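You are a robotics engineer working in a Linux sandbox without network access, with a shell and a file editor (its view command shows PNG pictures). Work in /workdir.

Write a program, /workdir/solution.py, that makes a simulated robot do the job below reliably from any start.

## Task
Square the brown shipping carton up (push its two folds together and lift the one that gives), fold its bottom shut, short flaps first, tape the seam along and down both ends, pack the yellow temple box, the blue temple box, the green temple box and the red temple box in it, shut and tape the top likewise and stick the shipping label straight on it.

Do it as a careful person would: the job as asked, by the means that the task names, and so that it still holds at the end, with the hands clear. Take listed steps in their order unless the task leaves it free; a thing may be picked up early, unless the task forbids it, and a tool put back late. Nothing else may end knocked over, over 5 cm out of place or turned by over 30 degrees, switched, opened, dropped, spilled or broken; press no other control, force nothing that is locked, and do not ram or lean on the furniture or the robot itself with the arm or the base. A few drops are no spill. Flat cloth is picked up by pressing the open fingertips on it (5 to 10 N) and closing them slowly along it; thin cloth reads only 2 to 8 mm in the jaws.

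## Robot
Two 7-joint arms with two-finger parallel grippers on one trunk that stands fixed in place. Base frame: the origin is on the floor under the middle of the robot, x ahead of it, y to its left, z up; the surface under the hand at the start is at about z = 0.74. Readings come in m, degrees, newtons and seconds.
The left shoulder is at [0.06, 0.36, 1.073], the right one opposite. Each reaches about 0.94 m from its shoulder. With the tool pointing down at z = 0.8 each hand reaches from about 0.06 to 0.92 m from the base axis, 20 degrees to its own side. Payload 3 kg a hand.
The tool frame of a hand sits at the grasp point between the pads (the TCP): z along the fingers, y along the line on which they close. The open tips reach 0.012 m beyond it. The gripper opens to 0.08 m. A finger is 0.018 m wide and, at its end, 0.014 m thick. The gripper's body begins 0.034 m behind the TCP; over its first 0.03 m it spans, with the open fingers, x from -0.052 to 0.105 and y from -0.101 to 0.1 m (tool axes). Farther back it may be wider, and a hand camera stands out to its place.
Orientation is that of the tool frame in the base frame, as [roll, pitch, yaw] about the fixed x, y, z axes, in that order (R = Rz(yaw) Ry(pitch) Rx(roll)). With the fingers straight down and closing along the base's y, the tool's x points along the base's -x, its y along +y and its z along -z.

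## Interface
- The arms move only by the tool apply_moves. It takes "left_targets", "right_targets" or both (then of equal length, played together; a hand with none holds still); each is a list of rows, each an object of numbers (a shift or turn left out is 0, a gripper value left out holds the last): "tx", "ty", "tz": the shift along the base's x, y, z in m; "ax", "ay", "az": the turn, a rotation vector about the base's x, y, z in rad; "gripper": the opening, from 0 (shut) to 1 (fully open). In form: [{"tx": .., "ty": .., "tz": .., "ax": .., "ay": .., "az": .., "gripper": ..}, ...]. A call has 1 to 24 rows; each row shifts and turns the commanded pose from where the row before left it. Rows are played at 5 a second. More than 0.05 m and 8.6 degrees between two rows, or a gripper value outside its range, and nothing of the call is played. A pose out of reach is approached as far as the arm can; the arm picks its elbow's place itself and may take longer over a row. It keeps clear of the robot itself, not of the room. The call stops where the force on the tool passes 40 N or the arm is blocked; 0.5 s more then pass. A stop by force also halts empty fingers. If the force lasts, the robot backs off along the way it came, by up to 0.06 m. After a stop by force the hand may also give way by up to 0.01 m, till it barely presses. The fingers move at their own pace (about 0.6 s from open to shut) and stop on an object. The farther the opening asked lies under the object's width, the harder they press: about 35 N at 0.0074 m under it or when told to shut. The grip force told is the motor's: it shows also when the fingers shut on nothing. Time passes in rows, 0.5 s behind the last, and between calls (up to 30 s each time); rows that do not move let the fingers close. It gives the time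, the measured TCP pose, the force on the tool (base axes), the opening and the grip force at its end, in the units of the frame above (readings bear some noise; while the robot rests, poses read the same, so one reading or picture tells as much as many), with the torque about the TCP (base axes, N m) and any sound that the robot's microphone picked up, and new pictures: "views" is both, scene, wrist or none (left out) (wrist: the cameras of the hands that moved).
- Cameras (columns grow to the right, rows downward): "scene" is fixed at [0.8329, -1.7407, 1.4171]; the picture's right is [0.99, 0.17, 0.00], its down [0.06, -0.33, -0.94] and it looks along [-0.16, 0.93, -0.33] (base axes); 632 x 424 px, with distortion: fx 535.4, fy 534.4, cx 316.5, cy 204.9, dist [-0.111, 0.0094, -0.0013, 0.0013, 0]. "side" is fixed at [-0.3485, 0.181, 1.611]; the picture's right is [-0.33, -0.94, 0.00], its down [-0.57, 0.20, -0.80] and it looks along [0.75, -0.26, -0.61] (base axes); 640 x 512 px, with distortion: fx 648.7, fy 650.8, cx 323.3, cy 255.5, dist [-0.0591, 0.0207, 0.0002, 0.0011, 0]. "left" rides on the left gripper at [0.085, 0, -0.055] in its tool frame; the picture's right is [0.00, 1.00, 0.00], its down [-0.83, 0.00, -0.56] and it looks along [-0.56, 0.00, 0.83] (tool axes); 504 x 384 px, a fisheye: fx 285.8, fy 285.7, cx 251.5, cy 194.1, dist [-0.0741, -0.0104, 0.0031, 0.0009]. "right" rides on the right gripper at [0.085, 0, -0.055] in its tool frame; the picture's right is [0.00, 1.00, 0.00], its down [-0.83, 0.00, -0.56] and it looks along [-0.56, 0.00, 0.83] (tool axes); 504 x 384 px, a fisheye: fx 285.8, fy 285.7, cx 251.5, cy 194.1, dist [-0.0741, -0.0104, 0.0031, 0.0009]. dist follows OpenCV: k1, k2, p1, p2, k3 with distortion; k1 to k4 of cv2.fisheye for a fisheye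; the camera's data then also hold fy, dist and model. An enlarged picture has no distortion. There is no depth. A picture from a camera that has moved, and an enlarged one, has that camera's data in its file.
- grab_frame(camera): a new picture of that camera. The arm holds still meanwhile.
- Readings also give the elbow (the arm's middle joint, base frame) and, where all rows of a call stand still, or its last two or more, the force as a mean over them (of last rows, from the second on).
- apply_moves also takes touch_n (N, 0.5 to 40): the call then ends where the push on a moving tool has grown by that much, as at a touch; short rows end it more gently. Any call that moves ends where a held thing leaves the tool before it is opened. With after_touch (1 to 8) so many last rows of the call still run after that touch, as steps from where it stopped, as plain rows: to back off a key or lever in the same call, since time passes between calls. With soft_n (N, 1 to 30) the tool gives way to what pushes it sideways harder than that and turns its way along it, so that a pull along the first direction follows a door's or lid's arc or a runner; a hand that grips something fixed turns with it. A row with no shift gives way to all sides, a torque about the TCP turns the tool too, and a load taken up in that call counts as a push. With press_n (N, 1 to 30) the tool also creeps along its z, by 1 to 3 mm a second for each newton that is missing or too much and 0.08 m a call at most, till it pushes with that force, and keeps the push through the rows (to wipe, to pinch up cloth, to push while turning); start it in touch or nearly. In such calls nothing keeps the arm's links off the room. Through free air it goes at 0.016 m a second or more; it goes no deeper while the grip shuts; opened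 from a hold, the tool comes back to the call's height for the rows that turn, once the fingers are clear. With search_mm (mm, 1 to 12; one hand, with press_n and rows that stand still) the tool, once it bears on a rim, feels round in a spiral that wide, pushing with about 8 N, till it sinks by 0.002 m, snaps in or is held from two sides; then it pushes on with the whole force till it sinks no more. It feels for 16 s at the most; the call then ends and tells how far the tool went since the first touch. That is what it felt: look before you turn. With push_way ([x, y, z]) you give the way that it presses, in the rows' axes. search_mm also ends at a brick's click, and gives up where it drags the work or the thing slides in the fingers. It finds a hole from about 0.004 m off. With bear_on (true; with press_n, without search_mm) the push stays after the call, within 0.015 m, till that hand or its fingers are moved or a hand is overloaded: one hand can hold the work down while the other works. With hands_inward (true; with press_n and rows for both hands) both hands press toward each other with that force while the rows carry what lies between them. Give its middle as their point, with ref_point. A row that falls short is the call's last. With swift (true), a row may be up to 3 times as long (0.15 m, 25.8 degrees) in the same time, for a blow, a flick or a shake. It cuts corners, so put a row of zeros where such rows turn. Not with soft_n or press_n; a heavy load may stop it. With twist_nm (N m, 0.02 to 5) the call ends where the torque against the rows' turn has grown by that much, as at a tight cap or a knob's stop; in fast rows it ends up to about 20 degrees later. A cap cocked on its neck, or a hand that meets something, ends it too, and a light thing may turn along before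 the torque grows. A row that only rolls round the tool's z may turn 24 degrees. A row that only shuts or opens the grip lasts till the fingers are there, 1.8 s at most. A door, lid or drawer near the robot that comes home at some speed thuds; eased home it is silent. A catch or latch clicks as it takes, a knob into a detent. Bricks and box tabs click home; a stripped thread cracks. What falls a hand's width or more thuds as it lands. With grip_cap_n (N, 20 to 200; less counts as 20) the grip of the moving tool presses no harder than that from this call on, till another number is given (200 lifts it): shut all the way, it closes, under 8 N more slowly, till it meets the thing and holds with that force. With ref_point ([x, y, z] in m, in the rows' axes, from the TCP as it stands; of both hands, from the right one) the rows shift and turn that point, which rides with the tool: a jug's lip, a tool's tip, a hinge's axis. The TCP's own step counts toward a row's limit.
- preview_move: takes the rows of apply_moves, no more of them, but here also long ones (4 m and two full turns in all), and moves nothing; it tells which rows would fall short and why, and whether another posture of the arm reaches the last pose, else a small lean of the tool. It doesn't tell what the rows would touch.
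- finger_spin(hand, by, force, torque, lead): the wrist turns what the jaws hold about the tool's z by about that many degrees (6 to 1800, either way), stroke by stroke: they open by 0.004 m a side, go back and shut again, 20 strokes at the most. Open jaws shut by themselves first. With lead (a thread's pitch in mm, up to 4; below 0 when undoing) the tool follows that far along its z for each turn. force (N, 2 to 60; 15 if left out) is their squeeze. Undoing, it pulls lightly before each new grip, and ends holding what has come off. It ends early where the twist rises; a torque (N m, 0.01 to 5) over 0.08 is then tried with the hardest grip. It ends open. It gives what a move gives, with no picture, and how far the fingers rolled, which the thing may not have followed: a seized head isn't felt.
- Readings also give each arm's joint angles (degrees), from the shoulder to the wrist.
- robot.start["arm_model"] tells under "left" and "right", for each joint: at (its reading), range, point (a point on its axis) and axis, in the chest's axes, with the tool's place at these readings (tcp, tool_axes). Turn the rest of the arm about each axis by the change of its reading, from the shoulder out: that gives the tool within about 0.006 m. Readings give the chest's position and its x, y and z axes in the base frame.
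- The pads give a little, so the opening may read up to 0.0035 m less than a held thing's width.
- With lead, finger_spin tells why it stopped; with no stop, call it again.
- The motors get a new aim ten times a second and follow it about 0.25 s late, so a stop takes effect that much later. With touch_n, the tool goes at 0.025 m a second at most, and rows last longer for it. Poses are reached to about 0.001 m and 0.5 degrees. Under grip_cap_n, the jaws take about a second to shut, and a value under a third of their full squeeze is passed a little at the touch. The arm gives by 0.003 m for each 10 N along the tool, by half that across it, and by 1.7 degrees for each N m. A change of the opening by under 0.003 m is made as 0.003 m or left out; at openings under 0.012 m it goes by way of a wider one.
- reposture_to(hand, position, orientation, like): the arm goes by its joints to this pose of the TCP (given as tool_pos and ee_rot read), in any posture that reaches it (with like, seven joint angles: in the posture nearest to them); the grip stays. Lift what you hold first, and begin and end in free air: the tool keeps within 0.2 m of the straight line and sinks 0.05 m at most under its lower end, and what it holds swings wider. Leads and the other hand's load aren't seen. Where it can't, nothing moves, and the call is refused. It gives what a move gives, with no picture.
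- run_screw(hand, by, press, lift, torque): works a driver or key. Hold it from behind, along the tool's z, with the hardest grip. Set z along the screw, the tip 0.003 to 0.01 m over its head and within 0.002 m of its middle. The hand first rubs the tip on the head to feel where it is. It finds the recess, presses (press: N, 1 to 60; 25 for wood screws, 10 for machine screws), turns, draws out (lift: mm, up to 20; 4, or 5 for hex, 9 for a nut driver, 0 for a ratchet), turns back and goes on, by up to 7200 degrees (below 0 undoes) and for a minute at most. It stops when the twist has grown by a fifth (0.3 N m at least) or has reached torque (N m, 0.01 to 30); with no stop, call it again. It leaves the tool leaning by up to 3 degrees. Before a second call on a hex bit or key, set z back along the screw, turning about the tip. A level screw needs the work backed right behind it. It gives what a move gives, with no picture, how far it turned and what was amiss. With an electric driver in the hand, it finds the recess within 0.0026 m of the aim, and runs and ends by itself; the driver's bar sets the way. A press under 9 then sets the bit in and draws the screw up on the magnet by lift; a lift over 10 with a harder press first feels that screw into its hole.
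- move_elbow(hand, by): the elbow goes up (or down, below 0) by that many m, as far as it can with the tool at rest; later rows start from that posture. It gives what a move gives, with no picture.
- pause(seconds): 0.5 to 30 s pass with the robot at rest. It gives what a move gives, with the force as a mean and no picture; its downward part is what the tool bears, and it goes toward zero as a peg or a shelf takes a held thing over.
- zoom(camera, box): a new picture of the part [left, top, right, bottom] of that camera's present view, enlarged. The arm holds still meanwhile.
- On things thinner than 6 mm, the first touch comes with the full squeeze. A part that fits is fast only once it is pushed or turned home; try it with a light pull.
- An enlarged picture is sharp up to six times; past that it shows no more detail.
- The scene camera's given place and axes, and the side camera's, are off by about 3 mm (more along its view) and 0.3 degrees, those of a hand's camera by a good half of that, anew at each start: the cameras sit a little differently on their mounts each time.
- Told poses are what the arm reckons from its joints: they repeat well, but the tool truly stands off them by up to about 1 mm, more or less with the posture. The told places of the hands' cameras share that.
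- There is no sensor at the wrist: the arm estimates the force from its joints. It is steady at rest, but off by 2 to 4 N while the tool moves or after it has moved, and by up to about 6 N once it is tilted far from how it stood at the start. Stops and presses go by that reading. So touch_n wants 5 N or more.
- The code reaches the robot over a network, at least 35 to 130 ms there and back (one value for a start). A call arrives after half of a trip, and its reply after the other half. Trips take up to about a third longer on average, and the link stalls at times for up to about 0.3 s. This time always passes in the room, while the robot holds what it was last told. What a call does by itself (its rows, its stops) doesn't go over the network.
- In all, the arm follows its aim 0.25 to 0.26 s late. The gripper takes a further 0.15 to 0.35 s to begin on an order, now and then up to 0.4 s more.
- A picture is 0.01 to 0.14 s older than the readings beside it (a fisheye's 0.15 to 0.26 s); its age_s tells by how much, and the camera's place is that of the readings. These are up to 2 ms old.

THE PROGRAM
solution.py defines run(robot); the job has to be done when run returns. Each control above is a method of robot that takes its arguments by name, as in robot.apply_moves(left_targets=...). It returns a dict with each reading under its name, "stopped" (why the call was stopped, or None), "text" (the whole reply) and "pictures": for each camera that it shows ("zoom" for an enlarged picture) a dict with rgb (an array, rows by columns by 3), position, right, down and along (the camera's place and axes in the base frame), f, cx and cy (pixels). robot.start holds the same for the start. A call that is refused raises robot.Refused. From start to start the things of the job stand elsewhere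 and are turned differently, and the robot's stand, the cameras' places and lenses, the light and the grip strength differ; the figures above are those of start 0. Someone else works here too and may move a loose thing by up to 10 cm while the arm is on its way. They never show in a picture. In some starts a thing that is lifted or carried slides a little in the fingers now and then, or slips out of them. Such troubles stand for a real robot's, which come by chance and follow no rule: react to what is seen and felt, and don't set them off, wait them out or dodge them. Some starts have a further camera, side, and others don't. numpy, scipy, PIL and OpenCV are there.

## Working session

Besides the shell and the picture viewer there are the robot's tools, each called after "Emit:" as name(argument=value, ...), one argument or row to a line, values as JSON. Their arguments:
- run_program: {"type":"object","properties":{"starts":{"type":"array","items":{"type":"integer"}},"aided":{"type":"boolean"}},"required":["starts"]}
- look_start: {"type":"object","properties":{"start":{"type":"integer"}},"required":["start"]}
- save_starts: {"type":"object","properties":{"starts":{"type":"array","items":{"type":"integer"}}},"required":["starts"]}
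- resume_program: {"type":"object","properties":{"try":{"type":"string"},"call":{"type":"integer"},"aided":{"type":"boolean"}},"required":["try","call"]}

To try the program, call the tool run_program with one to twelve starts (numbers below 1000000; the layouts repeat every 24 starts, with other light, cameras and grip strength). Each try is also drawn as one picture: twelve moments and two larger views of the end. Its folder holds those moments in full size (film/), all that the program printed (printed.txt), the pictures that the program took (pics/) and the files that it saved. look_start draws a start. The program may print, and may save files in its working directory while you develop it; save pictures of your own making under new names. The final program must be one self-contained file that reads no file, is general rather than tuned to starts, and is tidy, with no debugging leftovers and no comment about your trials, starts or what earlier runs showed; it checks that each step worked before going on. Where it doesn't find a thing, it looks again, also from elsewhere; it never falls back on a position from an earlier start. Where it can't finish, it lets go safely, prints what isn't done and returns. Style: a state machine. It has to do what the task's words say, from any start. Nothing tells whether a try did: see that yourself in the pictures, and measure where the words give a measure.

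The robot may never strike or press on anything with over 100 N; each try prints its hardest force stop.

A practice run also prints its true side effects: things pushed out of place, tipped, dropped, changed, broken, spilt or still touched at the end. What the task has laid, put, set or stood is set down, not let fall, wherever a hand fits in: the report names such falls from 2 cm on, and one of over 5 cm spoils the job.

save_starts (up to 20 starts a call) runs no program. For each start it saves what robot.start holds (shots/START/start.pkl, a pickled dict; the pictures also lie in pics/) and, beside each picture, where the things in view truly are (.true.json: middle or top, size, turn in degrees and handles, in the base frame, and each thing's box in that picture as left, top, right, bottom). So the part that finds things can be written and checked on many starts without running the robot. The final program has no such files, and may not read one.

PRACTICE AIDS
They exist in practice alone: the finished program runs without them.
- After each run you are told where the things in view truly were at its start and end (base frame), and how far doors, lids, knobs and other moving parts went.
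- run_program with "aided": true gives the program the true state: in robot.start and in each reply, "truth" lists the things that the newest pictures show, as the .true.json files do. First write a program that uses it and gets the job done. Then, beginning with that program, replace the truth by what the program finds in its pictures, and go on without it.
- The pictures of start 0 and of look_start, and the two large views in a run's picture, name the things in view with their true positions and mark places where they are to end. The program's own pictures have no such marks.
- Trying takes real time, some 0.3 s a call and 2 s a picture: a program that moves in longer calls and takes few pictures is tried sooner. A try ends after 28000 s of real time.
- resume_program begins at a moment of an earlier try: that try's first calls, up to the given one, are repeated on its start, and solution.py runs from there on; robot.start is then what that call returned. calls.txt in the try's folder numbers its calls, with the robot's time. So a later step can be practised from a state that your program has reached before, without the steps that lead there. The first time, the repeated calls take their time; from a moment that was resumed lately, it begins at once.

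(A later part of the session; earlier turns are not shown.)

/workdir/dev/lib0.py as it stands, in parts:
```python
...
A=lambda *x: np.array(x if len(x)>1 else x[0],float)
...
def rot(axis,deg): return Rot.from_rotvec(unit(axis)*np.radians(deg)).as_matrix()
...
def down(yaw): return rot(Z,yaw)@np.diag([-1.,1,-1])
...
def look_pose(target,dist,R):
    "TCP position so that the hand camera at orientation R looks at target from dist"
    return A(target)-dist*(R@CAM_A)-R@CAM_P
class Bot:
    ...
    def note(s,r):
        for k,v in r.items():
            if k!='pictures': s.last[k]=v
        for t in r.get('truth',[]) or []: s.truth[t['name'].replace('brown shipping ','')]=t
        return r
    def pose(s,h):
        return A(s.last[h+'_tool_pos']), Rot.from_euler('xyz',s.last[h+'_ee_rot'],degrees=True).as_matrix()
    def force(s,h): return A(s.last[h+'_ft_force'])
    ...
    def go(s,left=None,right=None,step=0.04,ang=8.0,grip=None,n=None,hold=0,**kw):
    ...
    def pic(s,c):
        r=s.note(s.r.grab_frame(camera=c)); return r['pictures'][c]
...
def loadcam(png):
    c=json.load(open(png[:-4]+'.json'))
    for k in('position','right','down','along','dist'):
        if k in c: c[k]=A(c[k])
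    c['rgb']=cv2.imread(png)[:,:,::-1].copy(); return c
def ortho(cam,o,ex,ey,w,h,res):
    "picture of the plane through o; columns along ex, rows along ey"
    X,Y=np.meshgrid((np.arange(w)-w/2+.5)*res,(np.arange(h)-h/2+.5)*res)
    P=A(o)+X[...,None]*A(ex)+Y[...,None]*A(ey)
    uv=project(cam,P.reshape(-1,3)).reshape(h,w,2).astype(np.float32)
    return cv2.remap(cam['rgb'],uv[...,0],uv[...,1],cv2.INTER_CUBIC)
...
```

View /workdir/dev/m.png

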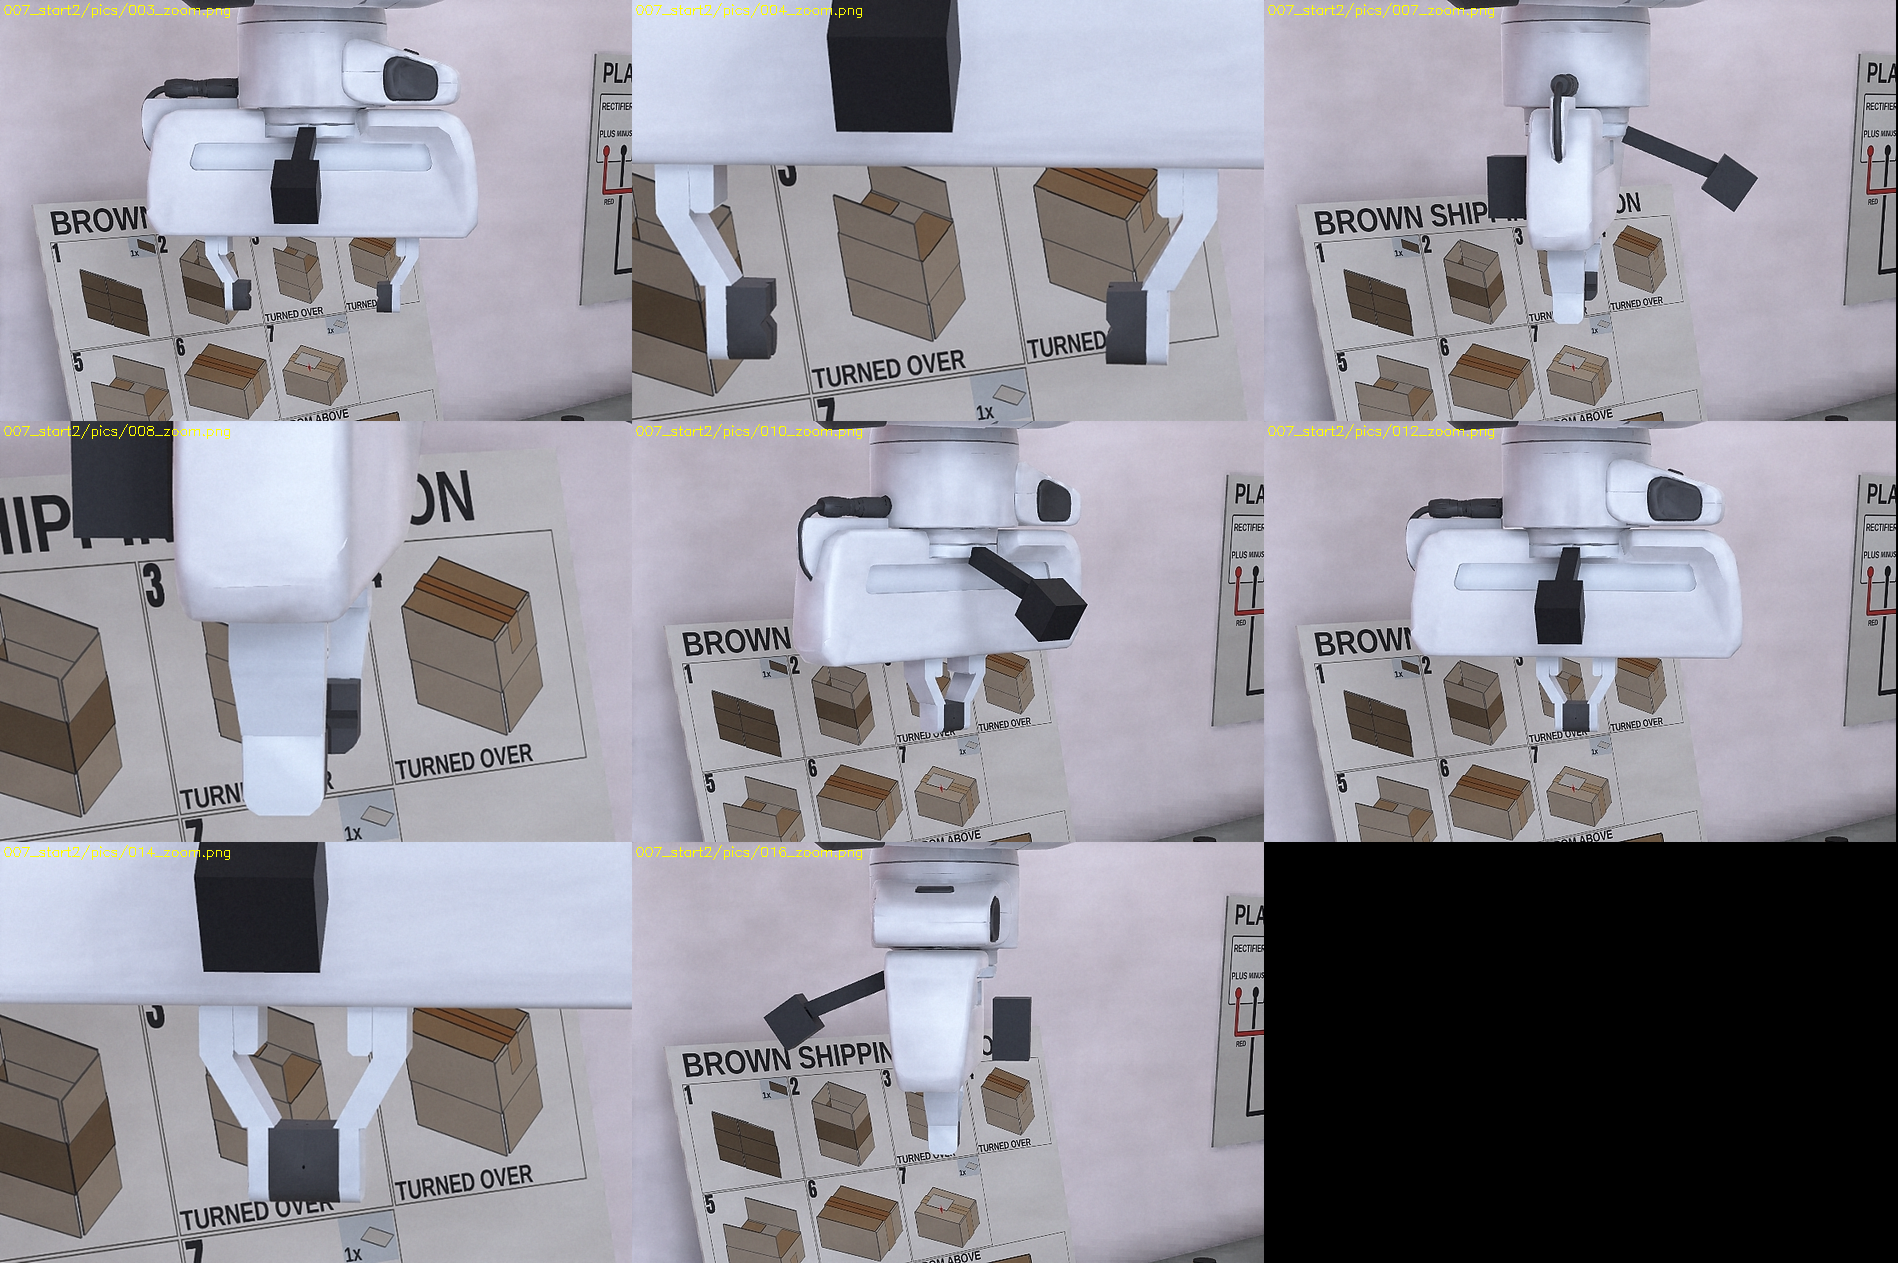

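```bash
cd /workdir; cat >> dev/lib0.py <<'E'
def grid(im,res,stepmm,x0=0,y0=0):
    im=np.ascontiguousarray(im); h,w=im.shape[:2]; k=0.001/res
    for x in range(-1000,1000,stepmm):
        px=int(w/2+(x-x0)*k)
        if 0<=px<w: cv2.line(im,(px,0),(px,h),(0,200,255) if x else (0,255,0),1); cv2.putText(im,str(x),(px+2,12),0,0.4,(255,0,0))
        py=int(h/2+(x-y0)*k)
        if 0<=py<h: cv2.line(im,(0,py),(w,py),(0,200,255) if x else (0,255,0),1); cv2.putText(im,str(x),(2,py-2),0,0.4,(255,0,0))
    return im
E
cat > /tmp/t.py <<'E'
import sys; sys.path.insert(0,'/workdir/dev')
from lib0 import *
out=[]
for f,yaw,ax in (('012',-2,1),('016',-92,0)):
    c=loadcam(f'runs/007_start2/pics/{f}_zoom.png'); R=down(yaw)
    im=ortho(c,A(0.5505,-0.12,1.0003)-R[:,2]*0.07,R[:,ax],R[:,2],800,600,0.0003)
    out.append(grid(im,0.0003,20,0,-70))
cv2.imwrite('dev/m.png',np.hstack(out)[:,:,::-1])
E
python3 /tmp/t.py
```

```text
(no output)
```

View /workdir/dev/m.png

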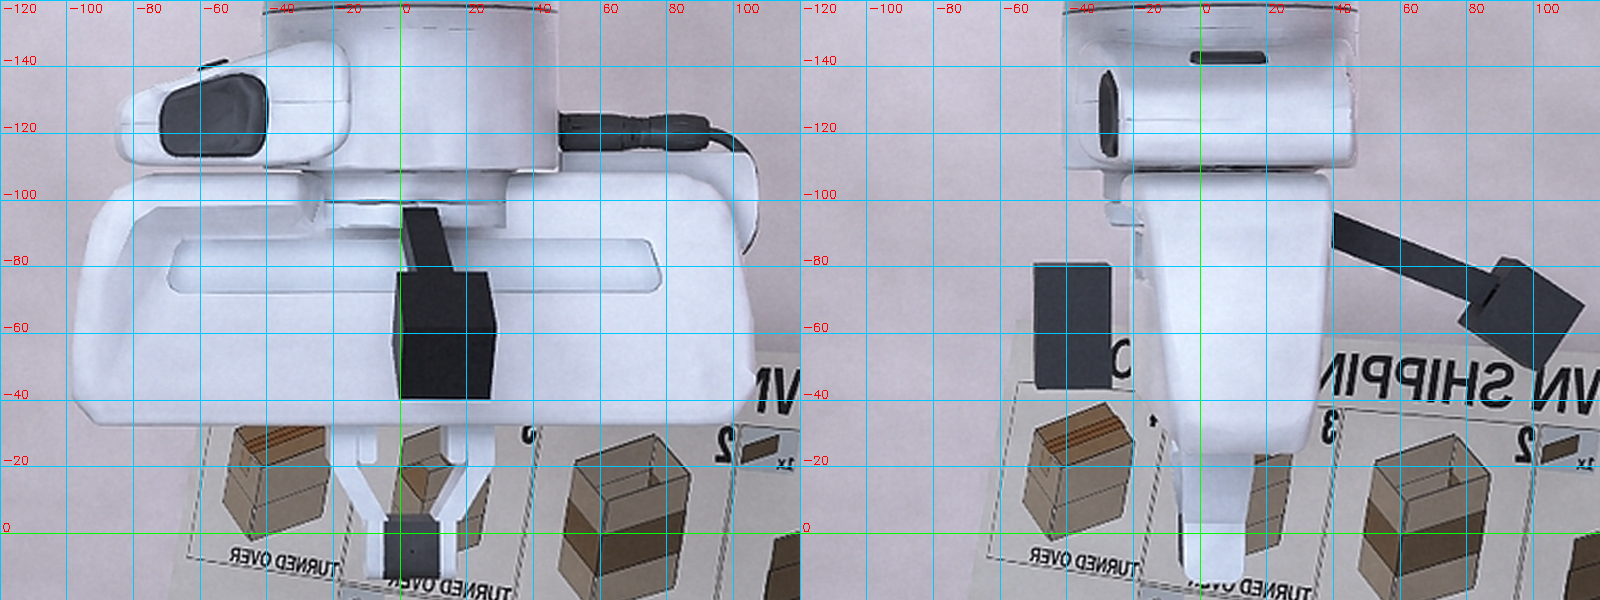

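```bash
cd /workdir
cat >> dev/lib0.py <<'E'

class Fr:
    def __init__(s,o,yaw): s.o=A(o); s.yaw=yaw; s.R=rot(Z,yaw); s.u,s.v=s.R[:,0],s.R[:,1]
    def __call__(s,u,v,z): return s.o+s.R@A(u,v,z)
    def loc(s,p): return s.R.T@(A(p)-s.o)
    def tool(s,z,y=None,x=None): return s.R@tool(z,y,x)
def tip(p,R,off=(0,0,0.012)): return (A(p)-R@A(off),R)
def rep(b,F,tag=''):
    T={t['name'].replace('brown shipping ',''):t for t in b.last.get('truth',[])}
    o=f'{tag} t={b.last["t"]} '
    if 'carton' in T: o+=f"C{F.loc(T['carton']['centre']).round(3)} yaw{T['carton']['yaw']-F.yaw:.0f} tilt{T['carton']['tilt']} "
    for n in sorted(T):
        if 'now' in T[n]: o+=''.join(w[:2] if w in('back','bottom') else w[0] for w in n.split()[1:]).replace('f','',0)+f"={T[n]['now']:.0f} "
    for h in('left','right'): o+=f"| {h[0]}{F.loc(b.pose(h)[0]).round(3)} F{(F.R.T@b.force(h)).round(0)} w{b.last[h+'_width']*1000:.0f}"
    if b.last.get('stopped'): o+=' STOP '+str(b.last['stopped'])
    print(o,flush=True)
E
cat > solution.py <<'E'
import sys; sys.path.insert(0,'/workdir/dev')
from lib0 import *
def run(robot):
    b=Bot(robot)
    F=Fr((0.645,-0.168,0.74),-45)
    RL=F.R@rot([0,1,0],-8)@down(0); RR=F.R@down(0)
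    b.go(left=(F(-0.14,0,0.12),RL,0),right=(F(0.32,0,0.12),RR,0)); rep(b,F)
    b.go(left=tip(F(-0.137,0,0.002),RL),right=tip(F(0.315,0,0.002),RR),step=0.025); rep(b,F)
    b.go(left=tip(F(-0.131,0,0.002),RL)); rep(b,F)
    b.go(right=tip(F(0.29,0,0.002),RR),step=0.002,touch_n=5); rep(b,F)
    b.pic('scene')
    u0=F.loc(b.pose('right')[0])[0]
    for a in (5,10,20,30,45,58):
        t=np.radians(a)
        b.go(right=tip(F(u0-0.17*(1-np.cos(t))-0.001,0,0.002+0.17*(np.sin(t)-0.035)),RR),step=0.01,views='scene'); rep(b,F,a)
    p=b.cmd['right'][0]
    b.go(right=(p+F.u*0.06,None),step=0.01,views='scene'); rep(b,F,'off')
    b.go(right=(p+F.u*0.1+Z*0.05,None),step=0.01,views='scene'); rep(b,F,'off')
    b.note(robot.pause(seconds=10)); rep(b,F,'wait')
E
```

```text
(no output)
```

Emit:
run_program(
  starts=[3],
  aided=true,
)

```text
start 3: the program ran to its end; ended at 32 s after 14 calls; force stops 0; side effects: none; picture: runs/008_start3/film.png
truly, at the start (base frame, m): brown shipping carton middle [0.645, -0.168, 0.742], turned -45.0 degrees; yellow temple box middle [0.457, -0.094, 0.757], turned 47.0 degrees; brown shipping carton inside top [0.613, -0.2, 0.828], turned -45.0 degrees; blue temple box middle [0.401, -0.038, 0.757], turned 43.0 degrees; green temple box middle [0.564, 0.012, 0.757], turned 46.0 degrees; red temple box middle [0.507, 0.068, 0.757], turned 43.0 degrees; shipping label middle [0.634, 0.139, 0.815], turned -45.0 degrees; label feeder middle [0.653, 0.158, 0.777], turned -45.0 degrees; brown shipping carton left bottom flap middle [0.556, -0.207, 0.749], turned to 0.0 degrees (shut 90.0, open 0.0); brown shipping carton front bottom flap middle [0.578, -0.235, 0.742], turned to 0.0 degrees (shut 90.0, open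 0.0); brown shipping carton left wall middle [0.62, -0.144, 0.749], turned to 2.0 degrees (shut 90.0, open 0.0); brown shipping carton back bottom flap middle [0.699, -0.355, 0.752], turned to 0.0 degrees (shut 90.0, open 0.0); brown shipping carton left top flap middle [0.684, -0.08, 0.749], turned to 0.0 degrees (shut 90.0, open 0.0); brown shipping carton front top flap middle [0.711, -0.102, 0.742], turned to 0.0 degrees (shut 90.0, open 0.0); brown shipping carton right bottom flap middle [0.726, -0.377, 0.745], turned to -0.0 degrees (shut 90.0, open 0.0); brown shipping carton back wall middle [0.765, -0.289, 0.752], turned to 178.0 degrees (shut 90.0, open 0.0)
truly, at the end (base frame, m): brown shipping carton middle [0.645, -0.168, 0.742], turned -45.0 degrees; yellow temple box middle [0.457, -0.094, 0.757], turned 47.0 degrees; brown shipping carton inside top [0.613, -0.2, 0.828], turned -45.0 degrees; blue temple box middle [0.401, -0.038, 0.757], turned 43.0 degrees; green temple box middle [0.564, 0.012, 0.757], turned 46.0 degrees; red temple box middle [0.507, 0.068, 0.757], turned 43.0 degrees; shipping label middle [0.634, 0.139, 0.815], turned -45.0 degrees; brown shipping carton left wall middle [0.62, -0.144, 0.749], turned to 2.0 degrees (shut 90.0, open 0.0); brown shipping carton left top flap middle [0.684, -0.08, 0.749], turned to 0.0 degrees (shut 90.0, open 0.0); brown shipping carton left bottom flap middle [0.556, -0.207, 0.749], turned to 0.0 degrees (shut 90.0, open 0.0); brown shipping carton front top flap middle [0.711, -0.102, 0.742], turned to 0.0 degrees (shut 90.0, open 0.0); brown shipping carton front bottom flap middle [0.578, -0.235, 0.742], turned to 0.0 degrees (shut 90.0, open 0.0); red tape gun middle [0.945, -0.449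, 0.769], turned 55.0 degrees; brown shipping carton right wall middle [0.79, -0.314, 0.745], turned to 2.0 degrees (shut 90.0, open 0.0); brown shipping carton back wall middle [0.765, -0.289, 0.752], turned to 178.0 degrees (shut 90.0, open 0.0); brown shipping carton right bottom flap middle [0.726, -0.377, 0.745], turned to -0.0 degrees (shut 90.0, open 0.0)
truly, parts that move: brown shipping carton left bottom flap turns from 90 (shut) to 0 (open) degrees: 0 at the start, 0 to 0 on the way, 0 at the end; brown shipping carton front bottom flap turns from 90 (shut) to 0 (open) degrees: 0 at the start, 0 to 0 on the way, 0 at the end; brown shipping carton left wall turns from 90 (shut) to 0 (open) degrees: 2 at the start, 2 to 2 on the way, 2 at the end; brown shipping carton back bottom flap turns from 90 (shut) to 0 (open) degrees: 0 at the start, 0 to 0 on the way, 0 at the end; brown shipping carton left top flap turns from 90 (shut) to 0 (open) degrees: 0 at the start, 0 to 0 on the way, 0 at the end; brown shipping carton front top flap turns from 90 (shut) to 0 (open) degrees: 0 at the start, 0 to 0 on the way, 0 at the end; brown shipping carton right bottom flap turns from 90 (shut) to 0 (open) degrees: -0 at the start, -0 to -0 on the way, -0 at the end; brown shipping carton back wall turns from 90 (shut) to 0 (open) degrees: 178 at the start, 178 to 178 on the way, 178 at the end
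 t=3.6 C[0.    0.    0.002] yaw0 tilt0 babof=0 baw=178 lbof=0 ltf=0 lw=2 rbof=-0 rtf=-0 rw=2 | l[-0.139  0.     0.121] F[-1. -1. -2.] w0| r[ 0.316 -0.003  0.12 ] F[ 0. -2.  0.] w0
 t=5.5 C[0.    0.    0.002] yaw0 tilt0 baw=178 ftf=0 lbof=0 ltf=0 lw=2 rbof=-0 rtf=-0 rw=2 | l[-0.138  0.     0.014] F[ 0.  1. -2.] w0| r[ 0.31  -0.004  0.036] F[ 2. -1.  1.] w0
 t=6.2 C[0.    0.    0.002] yaw0 tilt0 baw=178 ftf=0 lbof=0 ltf=0 lw=2 rbof=-0 rtf=-0 rw=2 | l[-0.133  0.001  0.014] F[ 2. -1. -2.] w0| r[ 0.31  -0.004  0.036] F[ 1. -1.  1.] w0
 t=9.4 C[0.    0.    0.002] yaw0 tilt0 babof=0 baw=178 lbof=0 ltf=0 lw=2 rbof=-0 rtf=-0 rw=2 | l[-0.133  0.001  0.015] F[ 1. -1. -2.] w0| r[ 0.284 -0.004  0.036] F[ 1. -1.  1.] w0
5 t=10.5 C[0.    0.    0.002] yaw0 tilt0 babof=0 baw=178 lbof=0 ltf=0 lw=2 rbof=-0 rtf=-0 rw=2 | l[-0.133  0.001  0.014] F[ 1. -0. -2.] w0| r[ 0.277 -0.004  0.045] F[ 0. -2.  2.] w0
10 t=11.5 C[0.    0.    0.002] yaw0 tilt0 babof=0 baw=178 lbof=0 ltf=0 lw=2 rbof=-0 rtf=-0 rw=2 | l[-0.133  0.001  0.015] F[ 1. -0. -2.] w0| r[ 0.275 -0.004  0.059] F[ 1. -1.  3.] w0
20 t=12.8 C[0.    0.    0.002] yaw0 tilt0 babof=0 baw=178 lbof=0 ltf=0 lw=2 rbof=-0 rtf=-0 rw=2 | l[-0.133  0.001  0.014] F[ 1. -0. -2.] w0| r[ 0.268 -0.004  0.088] F[ 0. -0. -0.] w0
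30 t=14.2 C[0.    0.    0.002] yaw0 tilt0 babof=0 baw=178 ftf=0 lbof=0 ltf=0 lw=2 rbof=-0 rtf=-0 rw=2 | l[-0.133  0.001  0.015] F[ 1.  0. -2.] w0| r[ 0.255 -0.004  0.116] F[ 2. -0.  1.] w0
45 t=15.8 C[0.    0.    0.002] yaw0 tilt0 baw=178 fbof=0 ftf=0 lbof=0 ltf=0 lw=2 rbof=-0 rtf=-0 rw=2 | l[-0.133  0.001  0.014] F[ 1. -0. -1.] w0| r[ 0.228 -0.004  0.15 ] F[ 1. -1.  3.] w0
58 t=17.1 C[0.    0.    0.002] yaw0 tilt0 babof=0 baw=178 fbof=0 ftf=0 lbof=0 ltf=0 lw=2 rbof=-0 rw=2 | l[-0.133  0.001  0.014] F[ 1. -0. -2.] w0| r[ 0.198 -0.004  0.175] F[ 0. -2.  1.] w0
off t=18.9 C[0.    0.    0.002] yaw0 tilt0 baw=178 fbof=0 ftf=0 lbof=0 ltf=0 lw=2 rbof=-0 rtf=-0 rw=2 | l[-0.133  0.001  0.015] F[ 1.  0. -2.] w0| r[ 0.258 -0.004  0.175] F[ 0. -1. -0.] w0
off t=20.9 C[0.    0.    0.002] yaw0 tilt0 baw=178 fbof=0 ftf=0 lbof=0 ltf=0 lw=2 rbof=-0 rw=2 | l[-0.133  0.001  0.014] F[ 1.  0. -1.] w0| r[ 0.298 -0.004  0.223] F[-0. -1.  0.] w0
wait t=31.5 C[0.    0.    0.002] yaw0 tilt0 baw=178 fbof=0 ftf=0 lbof=0 ltf=0 lw=2 rbof=-0 rw=2 | l[-0.133  0.001  0.015] F[ 1.  0. -1.] w0| r[ 0.298 -0.004  0.224] F[-0. -1.  1.] w0
```

```bash
cd /workdir; cat > /tmp/t.py <<'E'
import sys; sys.path.insert(0,'/workdir/dev')
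from lib0 import *
out=[]
for s in range(24):
    d=pickle.load(open(f'shots/{s}/start.pkl','rb'))
    best=None
    for n,c in d['pictures'].items():
        if n=='left': continue
        im=ortho(c,A(0.78,-0.3,0.78),A(0,-1,0),A(-1,0,0),440,330,0.0022)
        g=im[:,220:].astype(int)
        red=((g[...,0]>1.9*g[...,1])&(g[...,0]>60)).sum()
        el=(c['position'][2]-0.78)/np.linalg.norm(c['position']-A(0.9,-0.5,0.78))
        sc=min(red,700)*el
        if best is None or sc>best[0]: best=(sc,im,n)
    im=np.ascontiguousarray(best[1])
    cx,cy=int(220+0.06/0.0022),int(165+0.72/0.0022)
    for r in (0.8,0.87): cv2.circle(im,(cx,cy),int(r/0.0022),(0,255,0),1)
    cv2.putText(im,f'{s} {best[2]}',(3,15),0,0.5,(255,255,0)); out.append(im[:270,60:])
cv2.imwrite('dev/m.png',np.vstack([np.hstack(out[i:i+5]+[np.zeros_like(out[0])]*(5-len(out[i:i+5]))) for i in range(0,24,5)])[:,:,::-1])
E
python3 /tmp/t.py
```

```text
(no output)
```

View /workdir/dev/m.png

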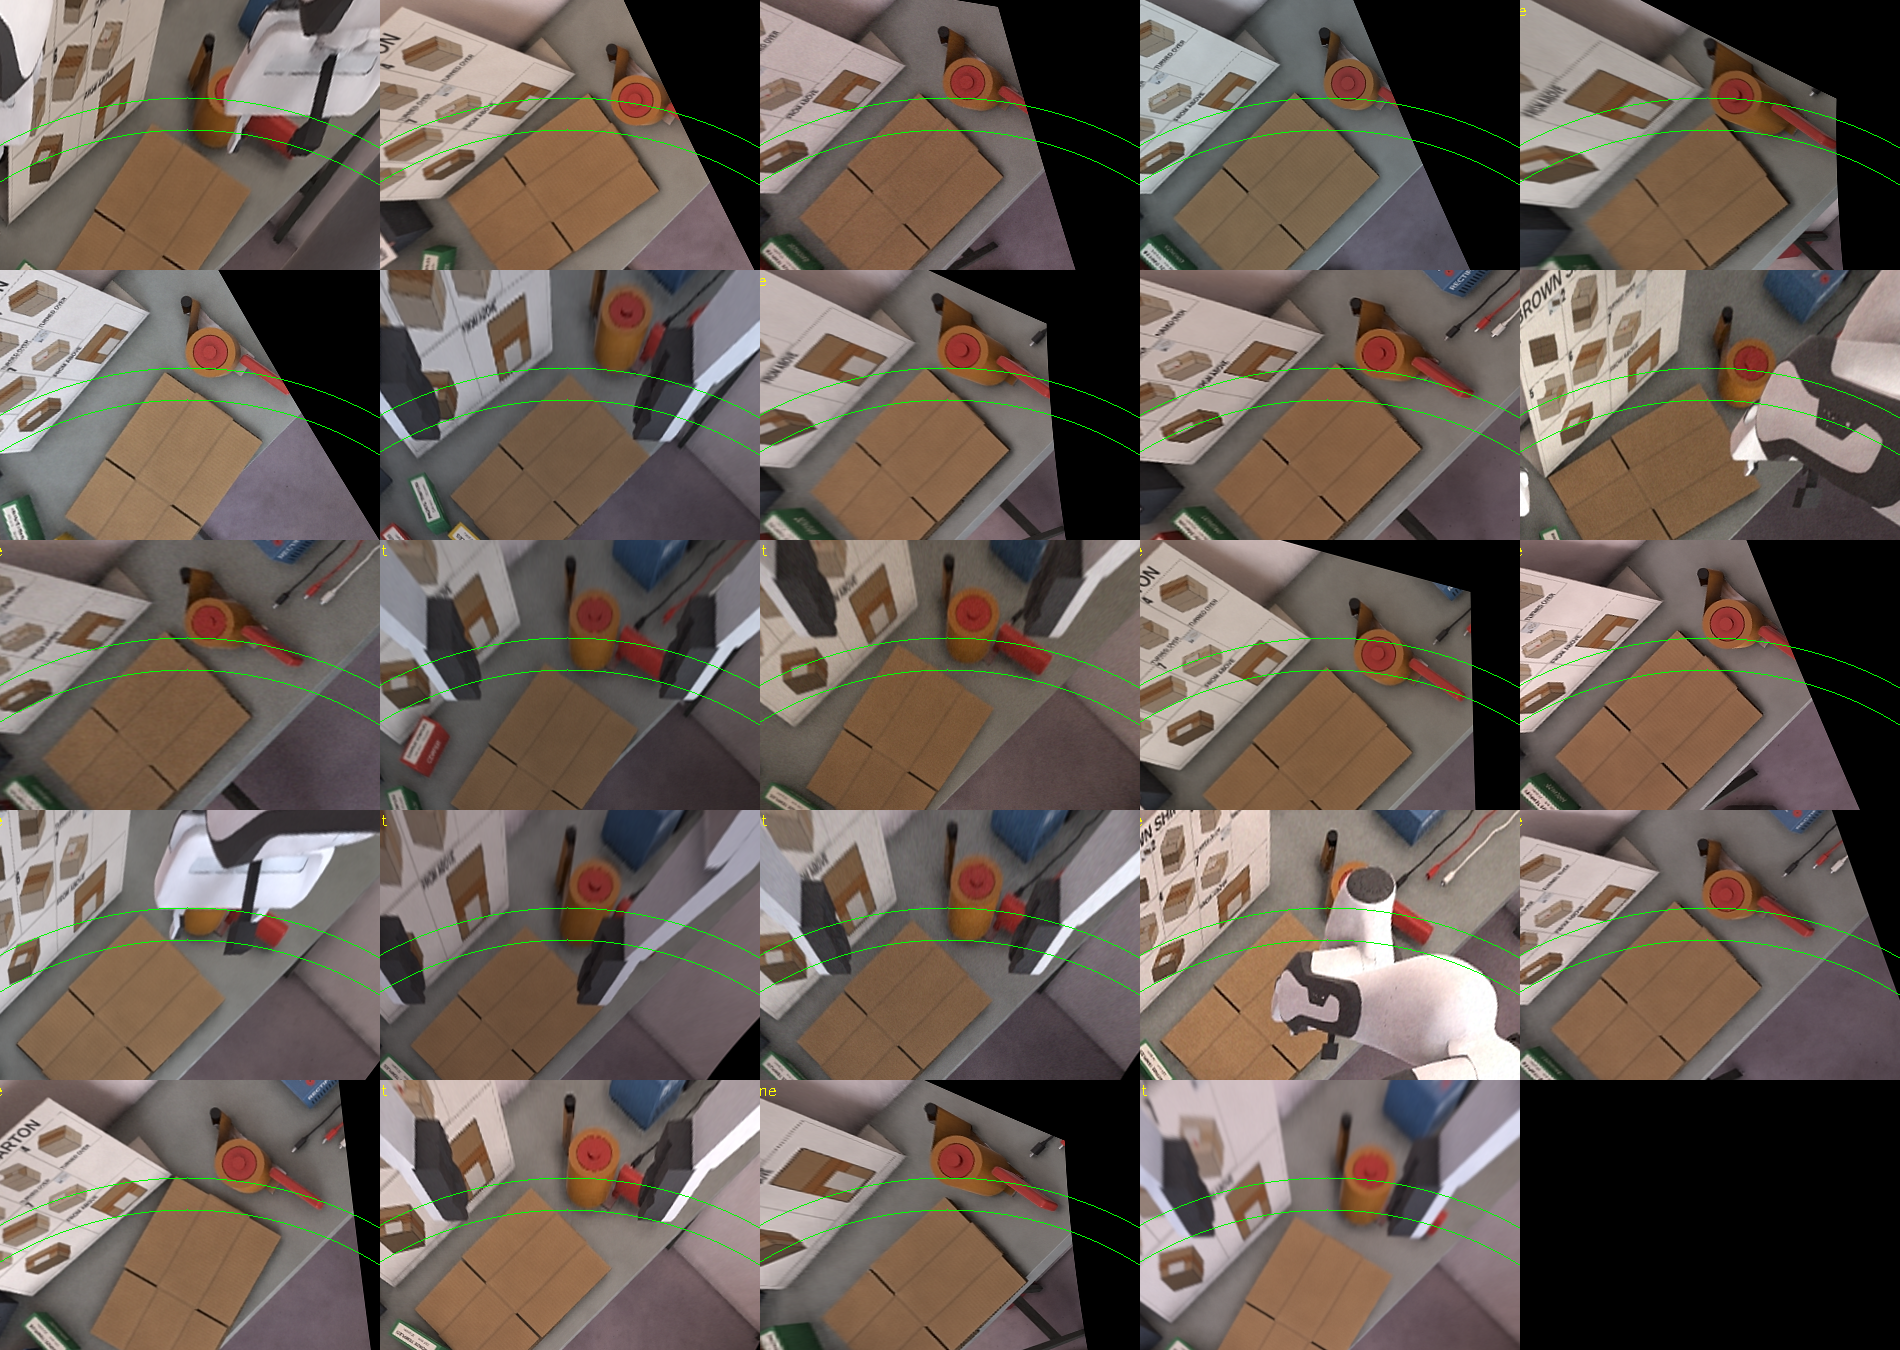

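```bash
cd /workdir
cat > solution.py <<'E'
import sys; sys.path.insert(0,'/workdir/dev')
from lib0 import *
def run(robot):
    b=Bot(robot)
    F=Fr((0.645,-0.168,0.74),-45)
    RL=F.R@rot([0,1,0],-8)@down(0); RR=F.R@rot([1,0,0],25)@down(90)
    v=-0.02
    off=(0.009,0,0.012)
    b.go(left=(F(-0.14,v,0.12),RL,0),right=(F(0.32,v-0.03,0.12),RR,0)); rep(b,F)
    b.go(left=tip(F(-0.137,v,0.002),RL),right=tip(F(0.315,v,0.002),RR,off),step=0.025); rep(b,F)
    b.go(left=tip(F(-0.131,v,0.002),RL)); rep(b,F)
    b.go(right=tip(F(0.295,v,0.002),RR,off),step=0.002,touch_n=5); rep(b,F)
    b.pic('scene')
    u0=F.loc(b.pose('right')[0])[0]
    for a in (5,10,20,30,45,58):
        t=np.radians(a)
        b.go(right=tip(F(u0-0.17*(1-np.cos(t))-0.001,v,0.002+0.17*(np.sin(t)-0.035)),RR,off),step=0.01,views='scene'); rep(b,F,a)
    p=b.cmd['right'][0]
    b.go(right=(p+F.u*0.06,None),step=0.01,views='scene'); rep(b,F,'off')
    b.go(right=(p+F.u*0.1+Z*0.05,None),step=0.01,views='scene'); rep(b,F,'off')
    b.note(robot.pause(seconds=10)); rep(b,F,'wait')
E
```

```text
(no output)
```

Emit:
run_program(
  starts=[3],
  aided=true,
)

```text
start 3: the program ran to its end; ended at 30 s after 14 calls; force stops 0; side effects: none; picture: runs/009_start3/film.png
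truly, at the start (base frame, m): brown shipping carton middle [0.645, -0.168, 0.742], turned -45.0 degrees; yellow temple box middle [0.457, -0.094, 0.757], turned 47.0 degrees; brown shipping carton inside top [0.613, -0.2, 0.828], turned -45.0 degrees; blue temple box middle [0.401, -0.038, 0.757], turned 43.0 degrees; green temple box middle [0.564, 0.012, 0.757], turned 46.0 degrees; red temple box middle [0.507, 0.068, 0.757], turned 43.0 degrees; shipping label middle [0.634, 0.139, 0.815], turned -45.0 degrees; label feeder middle [0.653, 0.158, 0.777], turned -45.0 degrees; brown shipping carton left bottom flap middle [0.556, -0.207, 0.749], turned to 0.0 degrees (shut 90.0, open 0.0); brown shipping carton front bottom flap middle [0.578, -0.235, 0.742], turned to 0.0 degrees (shut 90.0, open 0.0); brown shipping carton left wall middle [0.62, -0.144, 0.749], turned to 2.0 degrees (shut 90.0, open 0.0); brown shipping carton back bottom flap middle [0.699, -0.355, 0.752], turned to 0.0 degrees (shut 90.0, open 0.0); brown shipping carton left top flap middle [0.684, -0.08, 0.749], turned to 0.0 degrees (shut 90.0, open 0.0); brown shipping carton front top flap middle [0.711, -0.102, 0.742], turned to 0.0 degrees (shut 90.0, open 0.0); brown shipping carton right bottom flap middle [0.726, -0.377, 0.745], turned to -0.0 degrees (shut 90.0, open 0.0); brown shipping carton back wall middle [0.765, -0.289, 0.752], turned to 178.0 degrees (shut 90.0, open 0.0)
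truly, at the end (base frame, m): brown shipping carton middle [0.643, -0.166, 0.742], turned -45.0 degrees; yellow temple box middle [0.457, -0.094, 0.757], turned 47.0 degrees; brown shipping carton inside top [0.612, -0.198, 0.828], turned -45.0 degrees; blue temple box middle [0.401, -0.038, 0.757], turned 43.0 degrees; green temple box middle [0.564, 0.012, 0.757], turned 46.0 degrees; red temple box middle [0.507, 0.068, 0.757], turned 43.0 degrees; shipping label middle [0.634, 0.139, 0.815], turned -45.0 degrees; brown shipping carton left wall middle [0.617, -0.14, 0.76], turned to 9.5 degrees (shut 90.0, open 0.0); brown shipping carton left bottom flap middle [0.554, -0.204, 0.76], turned to 0.0 degrees (shut 90.0, open 0.0); brown shipping carton left top flap middle [0.681, -0.076, 0.76], turned to 0.0 degrees (shut 90.0, open 0.0); brown shipping carton front bottom flap middle [0.577, -0.233, 0.742], turned to 0.0 degrees (shut 90.0, open 0.0); brown shipping carton front top flap middle [0.709, -0.099, 0.742], turned to 0.0 degrees (shut 90.0, open 0.0); red tape gun middle [0.945, -0.449, 0.769], turned 55.0 degrees; brown shipping carton right wall middle [0.788, -0.31, 0.756], turned to 9.5 degrees (shut 90.0, open 0.0); brown shipping carton back wall middle [0.762, -0.284, 0.774], turned to 170.5 degrees (shut 90.0, open 0.0); brown shipping carton right bottom flap middle [0.725, -0.374, 0.756], turned to -0.1 degrees (shut 90.0, open 0.0)
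truly, parts that move: brown shipping carton left bottom flap turns from 90 (shut) to 0 (open) degrees: 0 at the start, 0 to 0 on the way, 0 at the end; brown shipping carton front bottom flap turns from 90 (shut) to 0 (open) degrees: 0 at the start, 0 to 0 on the way, 0 at the end; brown shipping carton left wall turns from 90 (shut) to 0 (open) degrees: 2 at the start, 2 to 58.6 on the way, 9.5 at the end; brown shipping carton back bottom flap turns from 90 (shut) to 0 (open) degrees: 0 at the start, 0 to 0 on the way, 0 at the end; brown shipping carton left top flap turns from 90 (shut) to 0 (open) degrees: 0 at the start, 0 to 0 on the way, 0 at the end; brown shipping carton front top flap turns from 90 (shut) to 0 (open) degrees: 0 at the start, 0 to 0 on the way, 0 at the end; brown shipping carton right bottom flap turns from 90 (shut) to 0 (open) degrees: -0 at the start, -0.1 to -0 on the way, -0.1 at the end; brown shipping carton back wall turns from 90 (shut) to 0 (open) degrees: 178 at the start, 121.4 to 178 on the way, 170.5 at the end
 rbof=-0 rw=2 | l[-0.14  -0.02   0.122] F[-0. -1. -2.] w0| r[ 0.321 -0.05   0.121] F[-1. -0. -0.] w0
 t=4.5 C[0.    0.    0.002] yaw0 tilt0 baw=178 fbof=0 lbof=0 ltf=0 lw=2 rbof=-0 rtf=-0 rw=2 | l[-0.138 -0.02   0.015] F[ 0. -1. -1.] w0| r[ 0.316 -0.017  0.017] F[1. 0. 2.] w0
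 t=5.3 C[0.    0.    0.002] yaw0 tilt0 baw=178 fbof=0 lbof=0 ltf=0 lw=2 rbof=-0 rtf=-0 rw=2 | l[-0.133 -0.021  0.014] F[ 0.  1. -2.] w0| r[ 0.316 -0.017  0.016] F[2. 0. 1.] w0
 t=8.2 C[-0.004 -0.001  0.002] yaw0 tilt0 baw=178 fbof=0 lbof=0 ltf=0 lw=2 rbof=-0 rtf=-0 rw=2 | l[-0.134 -0.02   0.013] F[-1.  0. -2.] w0| r[ 0.299 -0.018  0.017] F[ 2. -1.  1.] w0 STOP stopped in row 10 (right hand): the force on the tool changed by as much as was asked; the commanded pose now lies on the row's line, as far along as the tool got
5 t=9.1 C[-0.004 -0.     0.004] yaw0 tilt1 baw=178 fbof=0 lbof=0 ltf=0 lw=2 rbof=-0 rtf=-0 rw=2 | l[-0.135 -0.02   0.013] F[-3.  0. -1.] w0| r[ 0.299 -0.016  0.025] F[ 5. -1.  0.] w0
10 t=10.1 C[-0.005 -0.001  0.009] yaw0 tilt3 baw=178 fbof=0 lbof=0 ltf=0 lw=2 rbof=-0 rtf=-0 rw=2 | l[-0.135 -0.02   0.013] F[-4. -0. -1.] w0| r[ 0.297 -0.016  0.04 ] F[5. 0. 0.] w0
20 t=11.3 C[-0.006 -0.001  0.017] yaw0 tilt8 baw=178 fbof=0 lbof=0 ltf=0 lw=2 rbof=-0 rtf=-0 rw=2 | l[-0.136 -0.02   0.013] F[-8. -0.  1.] w0| r[ 0.292 -0.017  0.07 ] F[10. -1.  2.] w0
30 t=12.5 C[-0.006 -0.     0.004] yaw0 tilt1 baw=152 fbof=0 lbof=0 ltf=0 lw=28 rbof=-0 rtf=-0 rw=28 | l[-0.137 -0.02   0.013] F[-8.  0.  0.] w0| r[ 0.278 -0.017  0.096] F[ 6.  0. -1.] w0
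45 t=14.1 C[-0.004 -0.     0.002] yaw0 tilt0 babof=0 baw=135 fbof=0 lbof=0 ltf=0 lw=45 rbof=-0 rtf=-0 rw=45 | l[-0.136 -0.02   0.013] F[-6. -0. -0.] w0| r[ 0.251 -0.016  0.132] F[ 6. -0.  1.] w0
58 t=15.5 C[-0.004 -0.001  0.002] yaw0 tilt0 babof=0 baw=121 fbof=0 lbof=0 ltf=0 lw=59 rbof=-0 rtf=-0 rw=59 | l[-0.136 -0.02   0.013] F[-7. -0. -0.] w0| r[ 0.221 -0.017  0.156] F[ 6. -1.  4.] w0
off t=17.3 C[-0.003 -0.     0.002] yaw0 tilt0 babof=0 baw=170 fbof=0 ftf=0 lbof=0 ltf=0 lw=10 rbof=-0 rw=10 | l[-0.134 -0.02   0.014] F[-0.  1. -1.] w0| r[ 0.278 -0.017  0.154] F[ 0. -2. -1.] w0
off t=19.3 C[-0.003 -0.     0.002] yaw0 tilt0 baw=170 fbof=0 ftf=0 lbof=0 ltf=0 lw=10 rbof=-0 rw=10 | l[-0.134 -0.02   0.014] F[-0.  1. -1.] w0| r[ 0.318 -0.017  0.203] F[ 1. -2. -1.] w0
wait t=29.9 C[-0.003 -0.     0.002] yaw0 tilt0 baw=170 fbof=0 ftf=0 lbof=0 ltf=0 lw=10 rbof=-0 rw=10 | l[-0.134 -0.02   0.014] F[-0.  1. -1.] w0| r[ 0.318 -0.017  0.203] F[ 1. -2. -1.] w0
```

```bash
cd /workdir; cat > solution.py <<'E'
import sys; sys.path.insert(0,'/workdir/dev')
from lib0 import *
def run(robot):
    b=Bot(robot)
    F=Fr((0.645,-0.168,0.74),-45)
    RL=F.R@rot([0,1,0],-18)@down(0); RR=F.R@rot([1,0,0],25)@down(90)
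    v=-0.01
    off=(0.009,0,0.012); offl=(0.009,0,0.012)
    b.go(left=(F(-0.14,v,0.12),RL,0),right=(F(0.32,v-0.03,0.12),RR,0))
    b.go(left=tip(F(-0.143,v,0.001),RL,offl),right=tip(F(0.315,v,0.002),RR,off),step=0.025)
    b.go(left=tip(F(-0.139,v,0.001),RL,offl))
    b.go(right=tip(F(0.295,v,0.002),RR,off),step=0.002,touch_n=5); rep(b,F)
    u0=F.loc(b.pose('right')[0])[0]
    def arc(a,du=0,dz=0):
        t=np.radians(a); return F(u0-0.17*(1-np.cos(t))-0.001+du,v,0.002+0.17*(np.sin(t)-0.035)+dz)
    b.go(right=[tip(arc(a),RR,off) for a in (5,10,20,30,45)],step=0.01,views='scene'); rep(b,F,45)
    RV=F.R@down(90)
    b.go(right=tip(arc(60,0.002,-0.012),RV,off),step=0.01,views='scene'); rep(b,F,60)
    b.go(right=tip(arc(70,0.012,-0.036),RV,off),step=0.005,views='scene'); rep(b,F,70)
    for a in (76,83,90,97,104,111):
        b.go(right=tip(arc(a,0.012+(a-70)*0.001,-0.039),RV,off),step=0.005,views='scene'); rep(b,F,a)
    b.pic('side')
E
cat > dev/last.sh <<'E'
d=$(ls -d /workdir/runs/* | tail -1); echo $d
E
```

```text
(no output)
```

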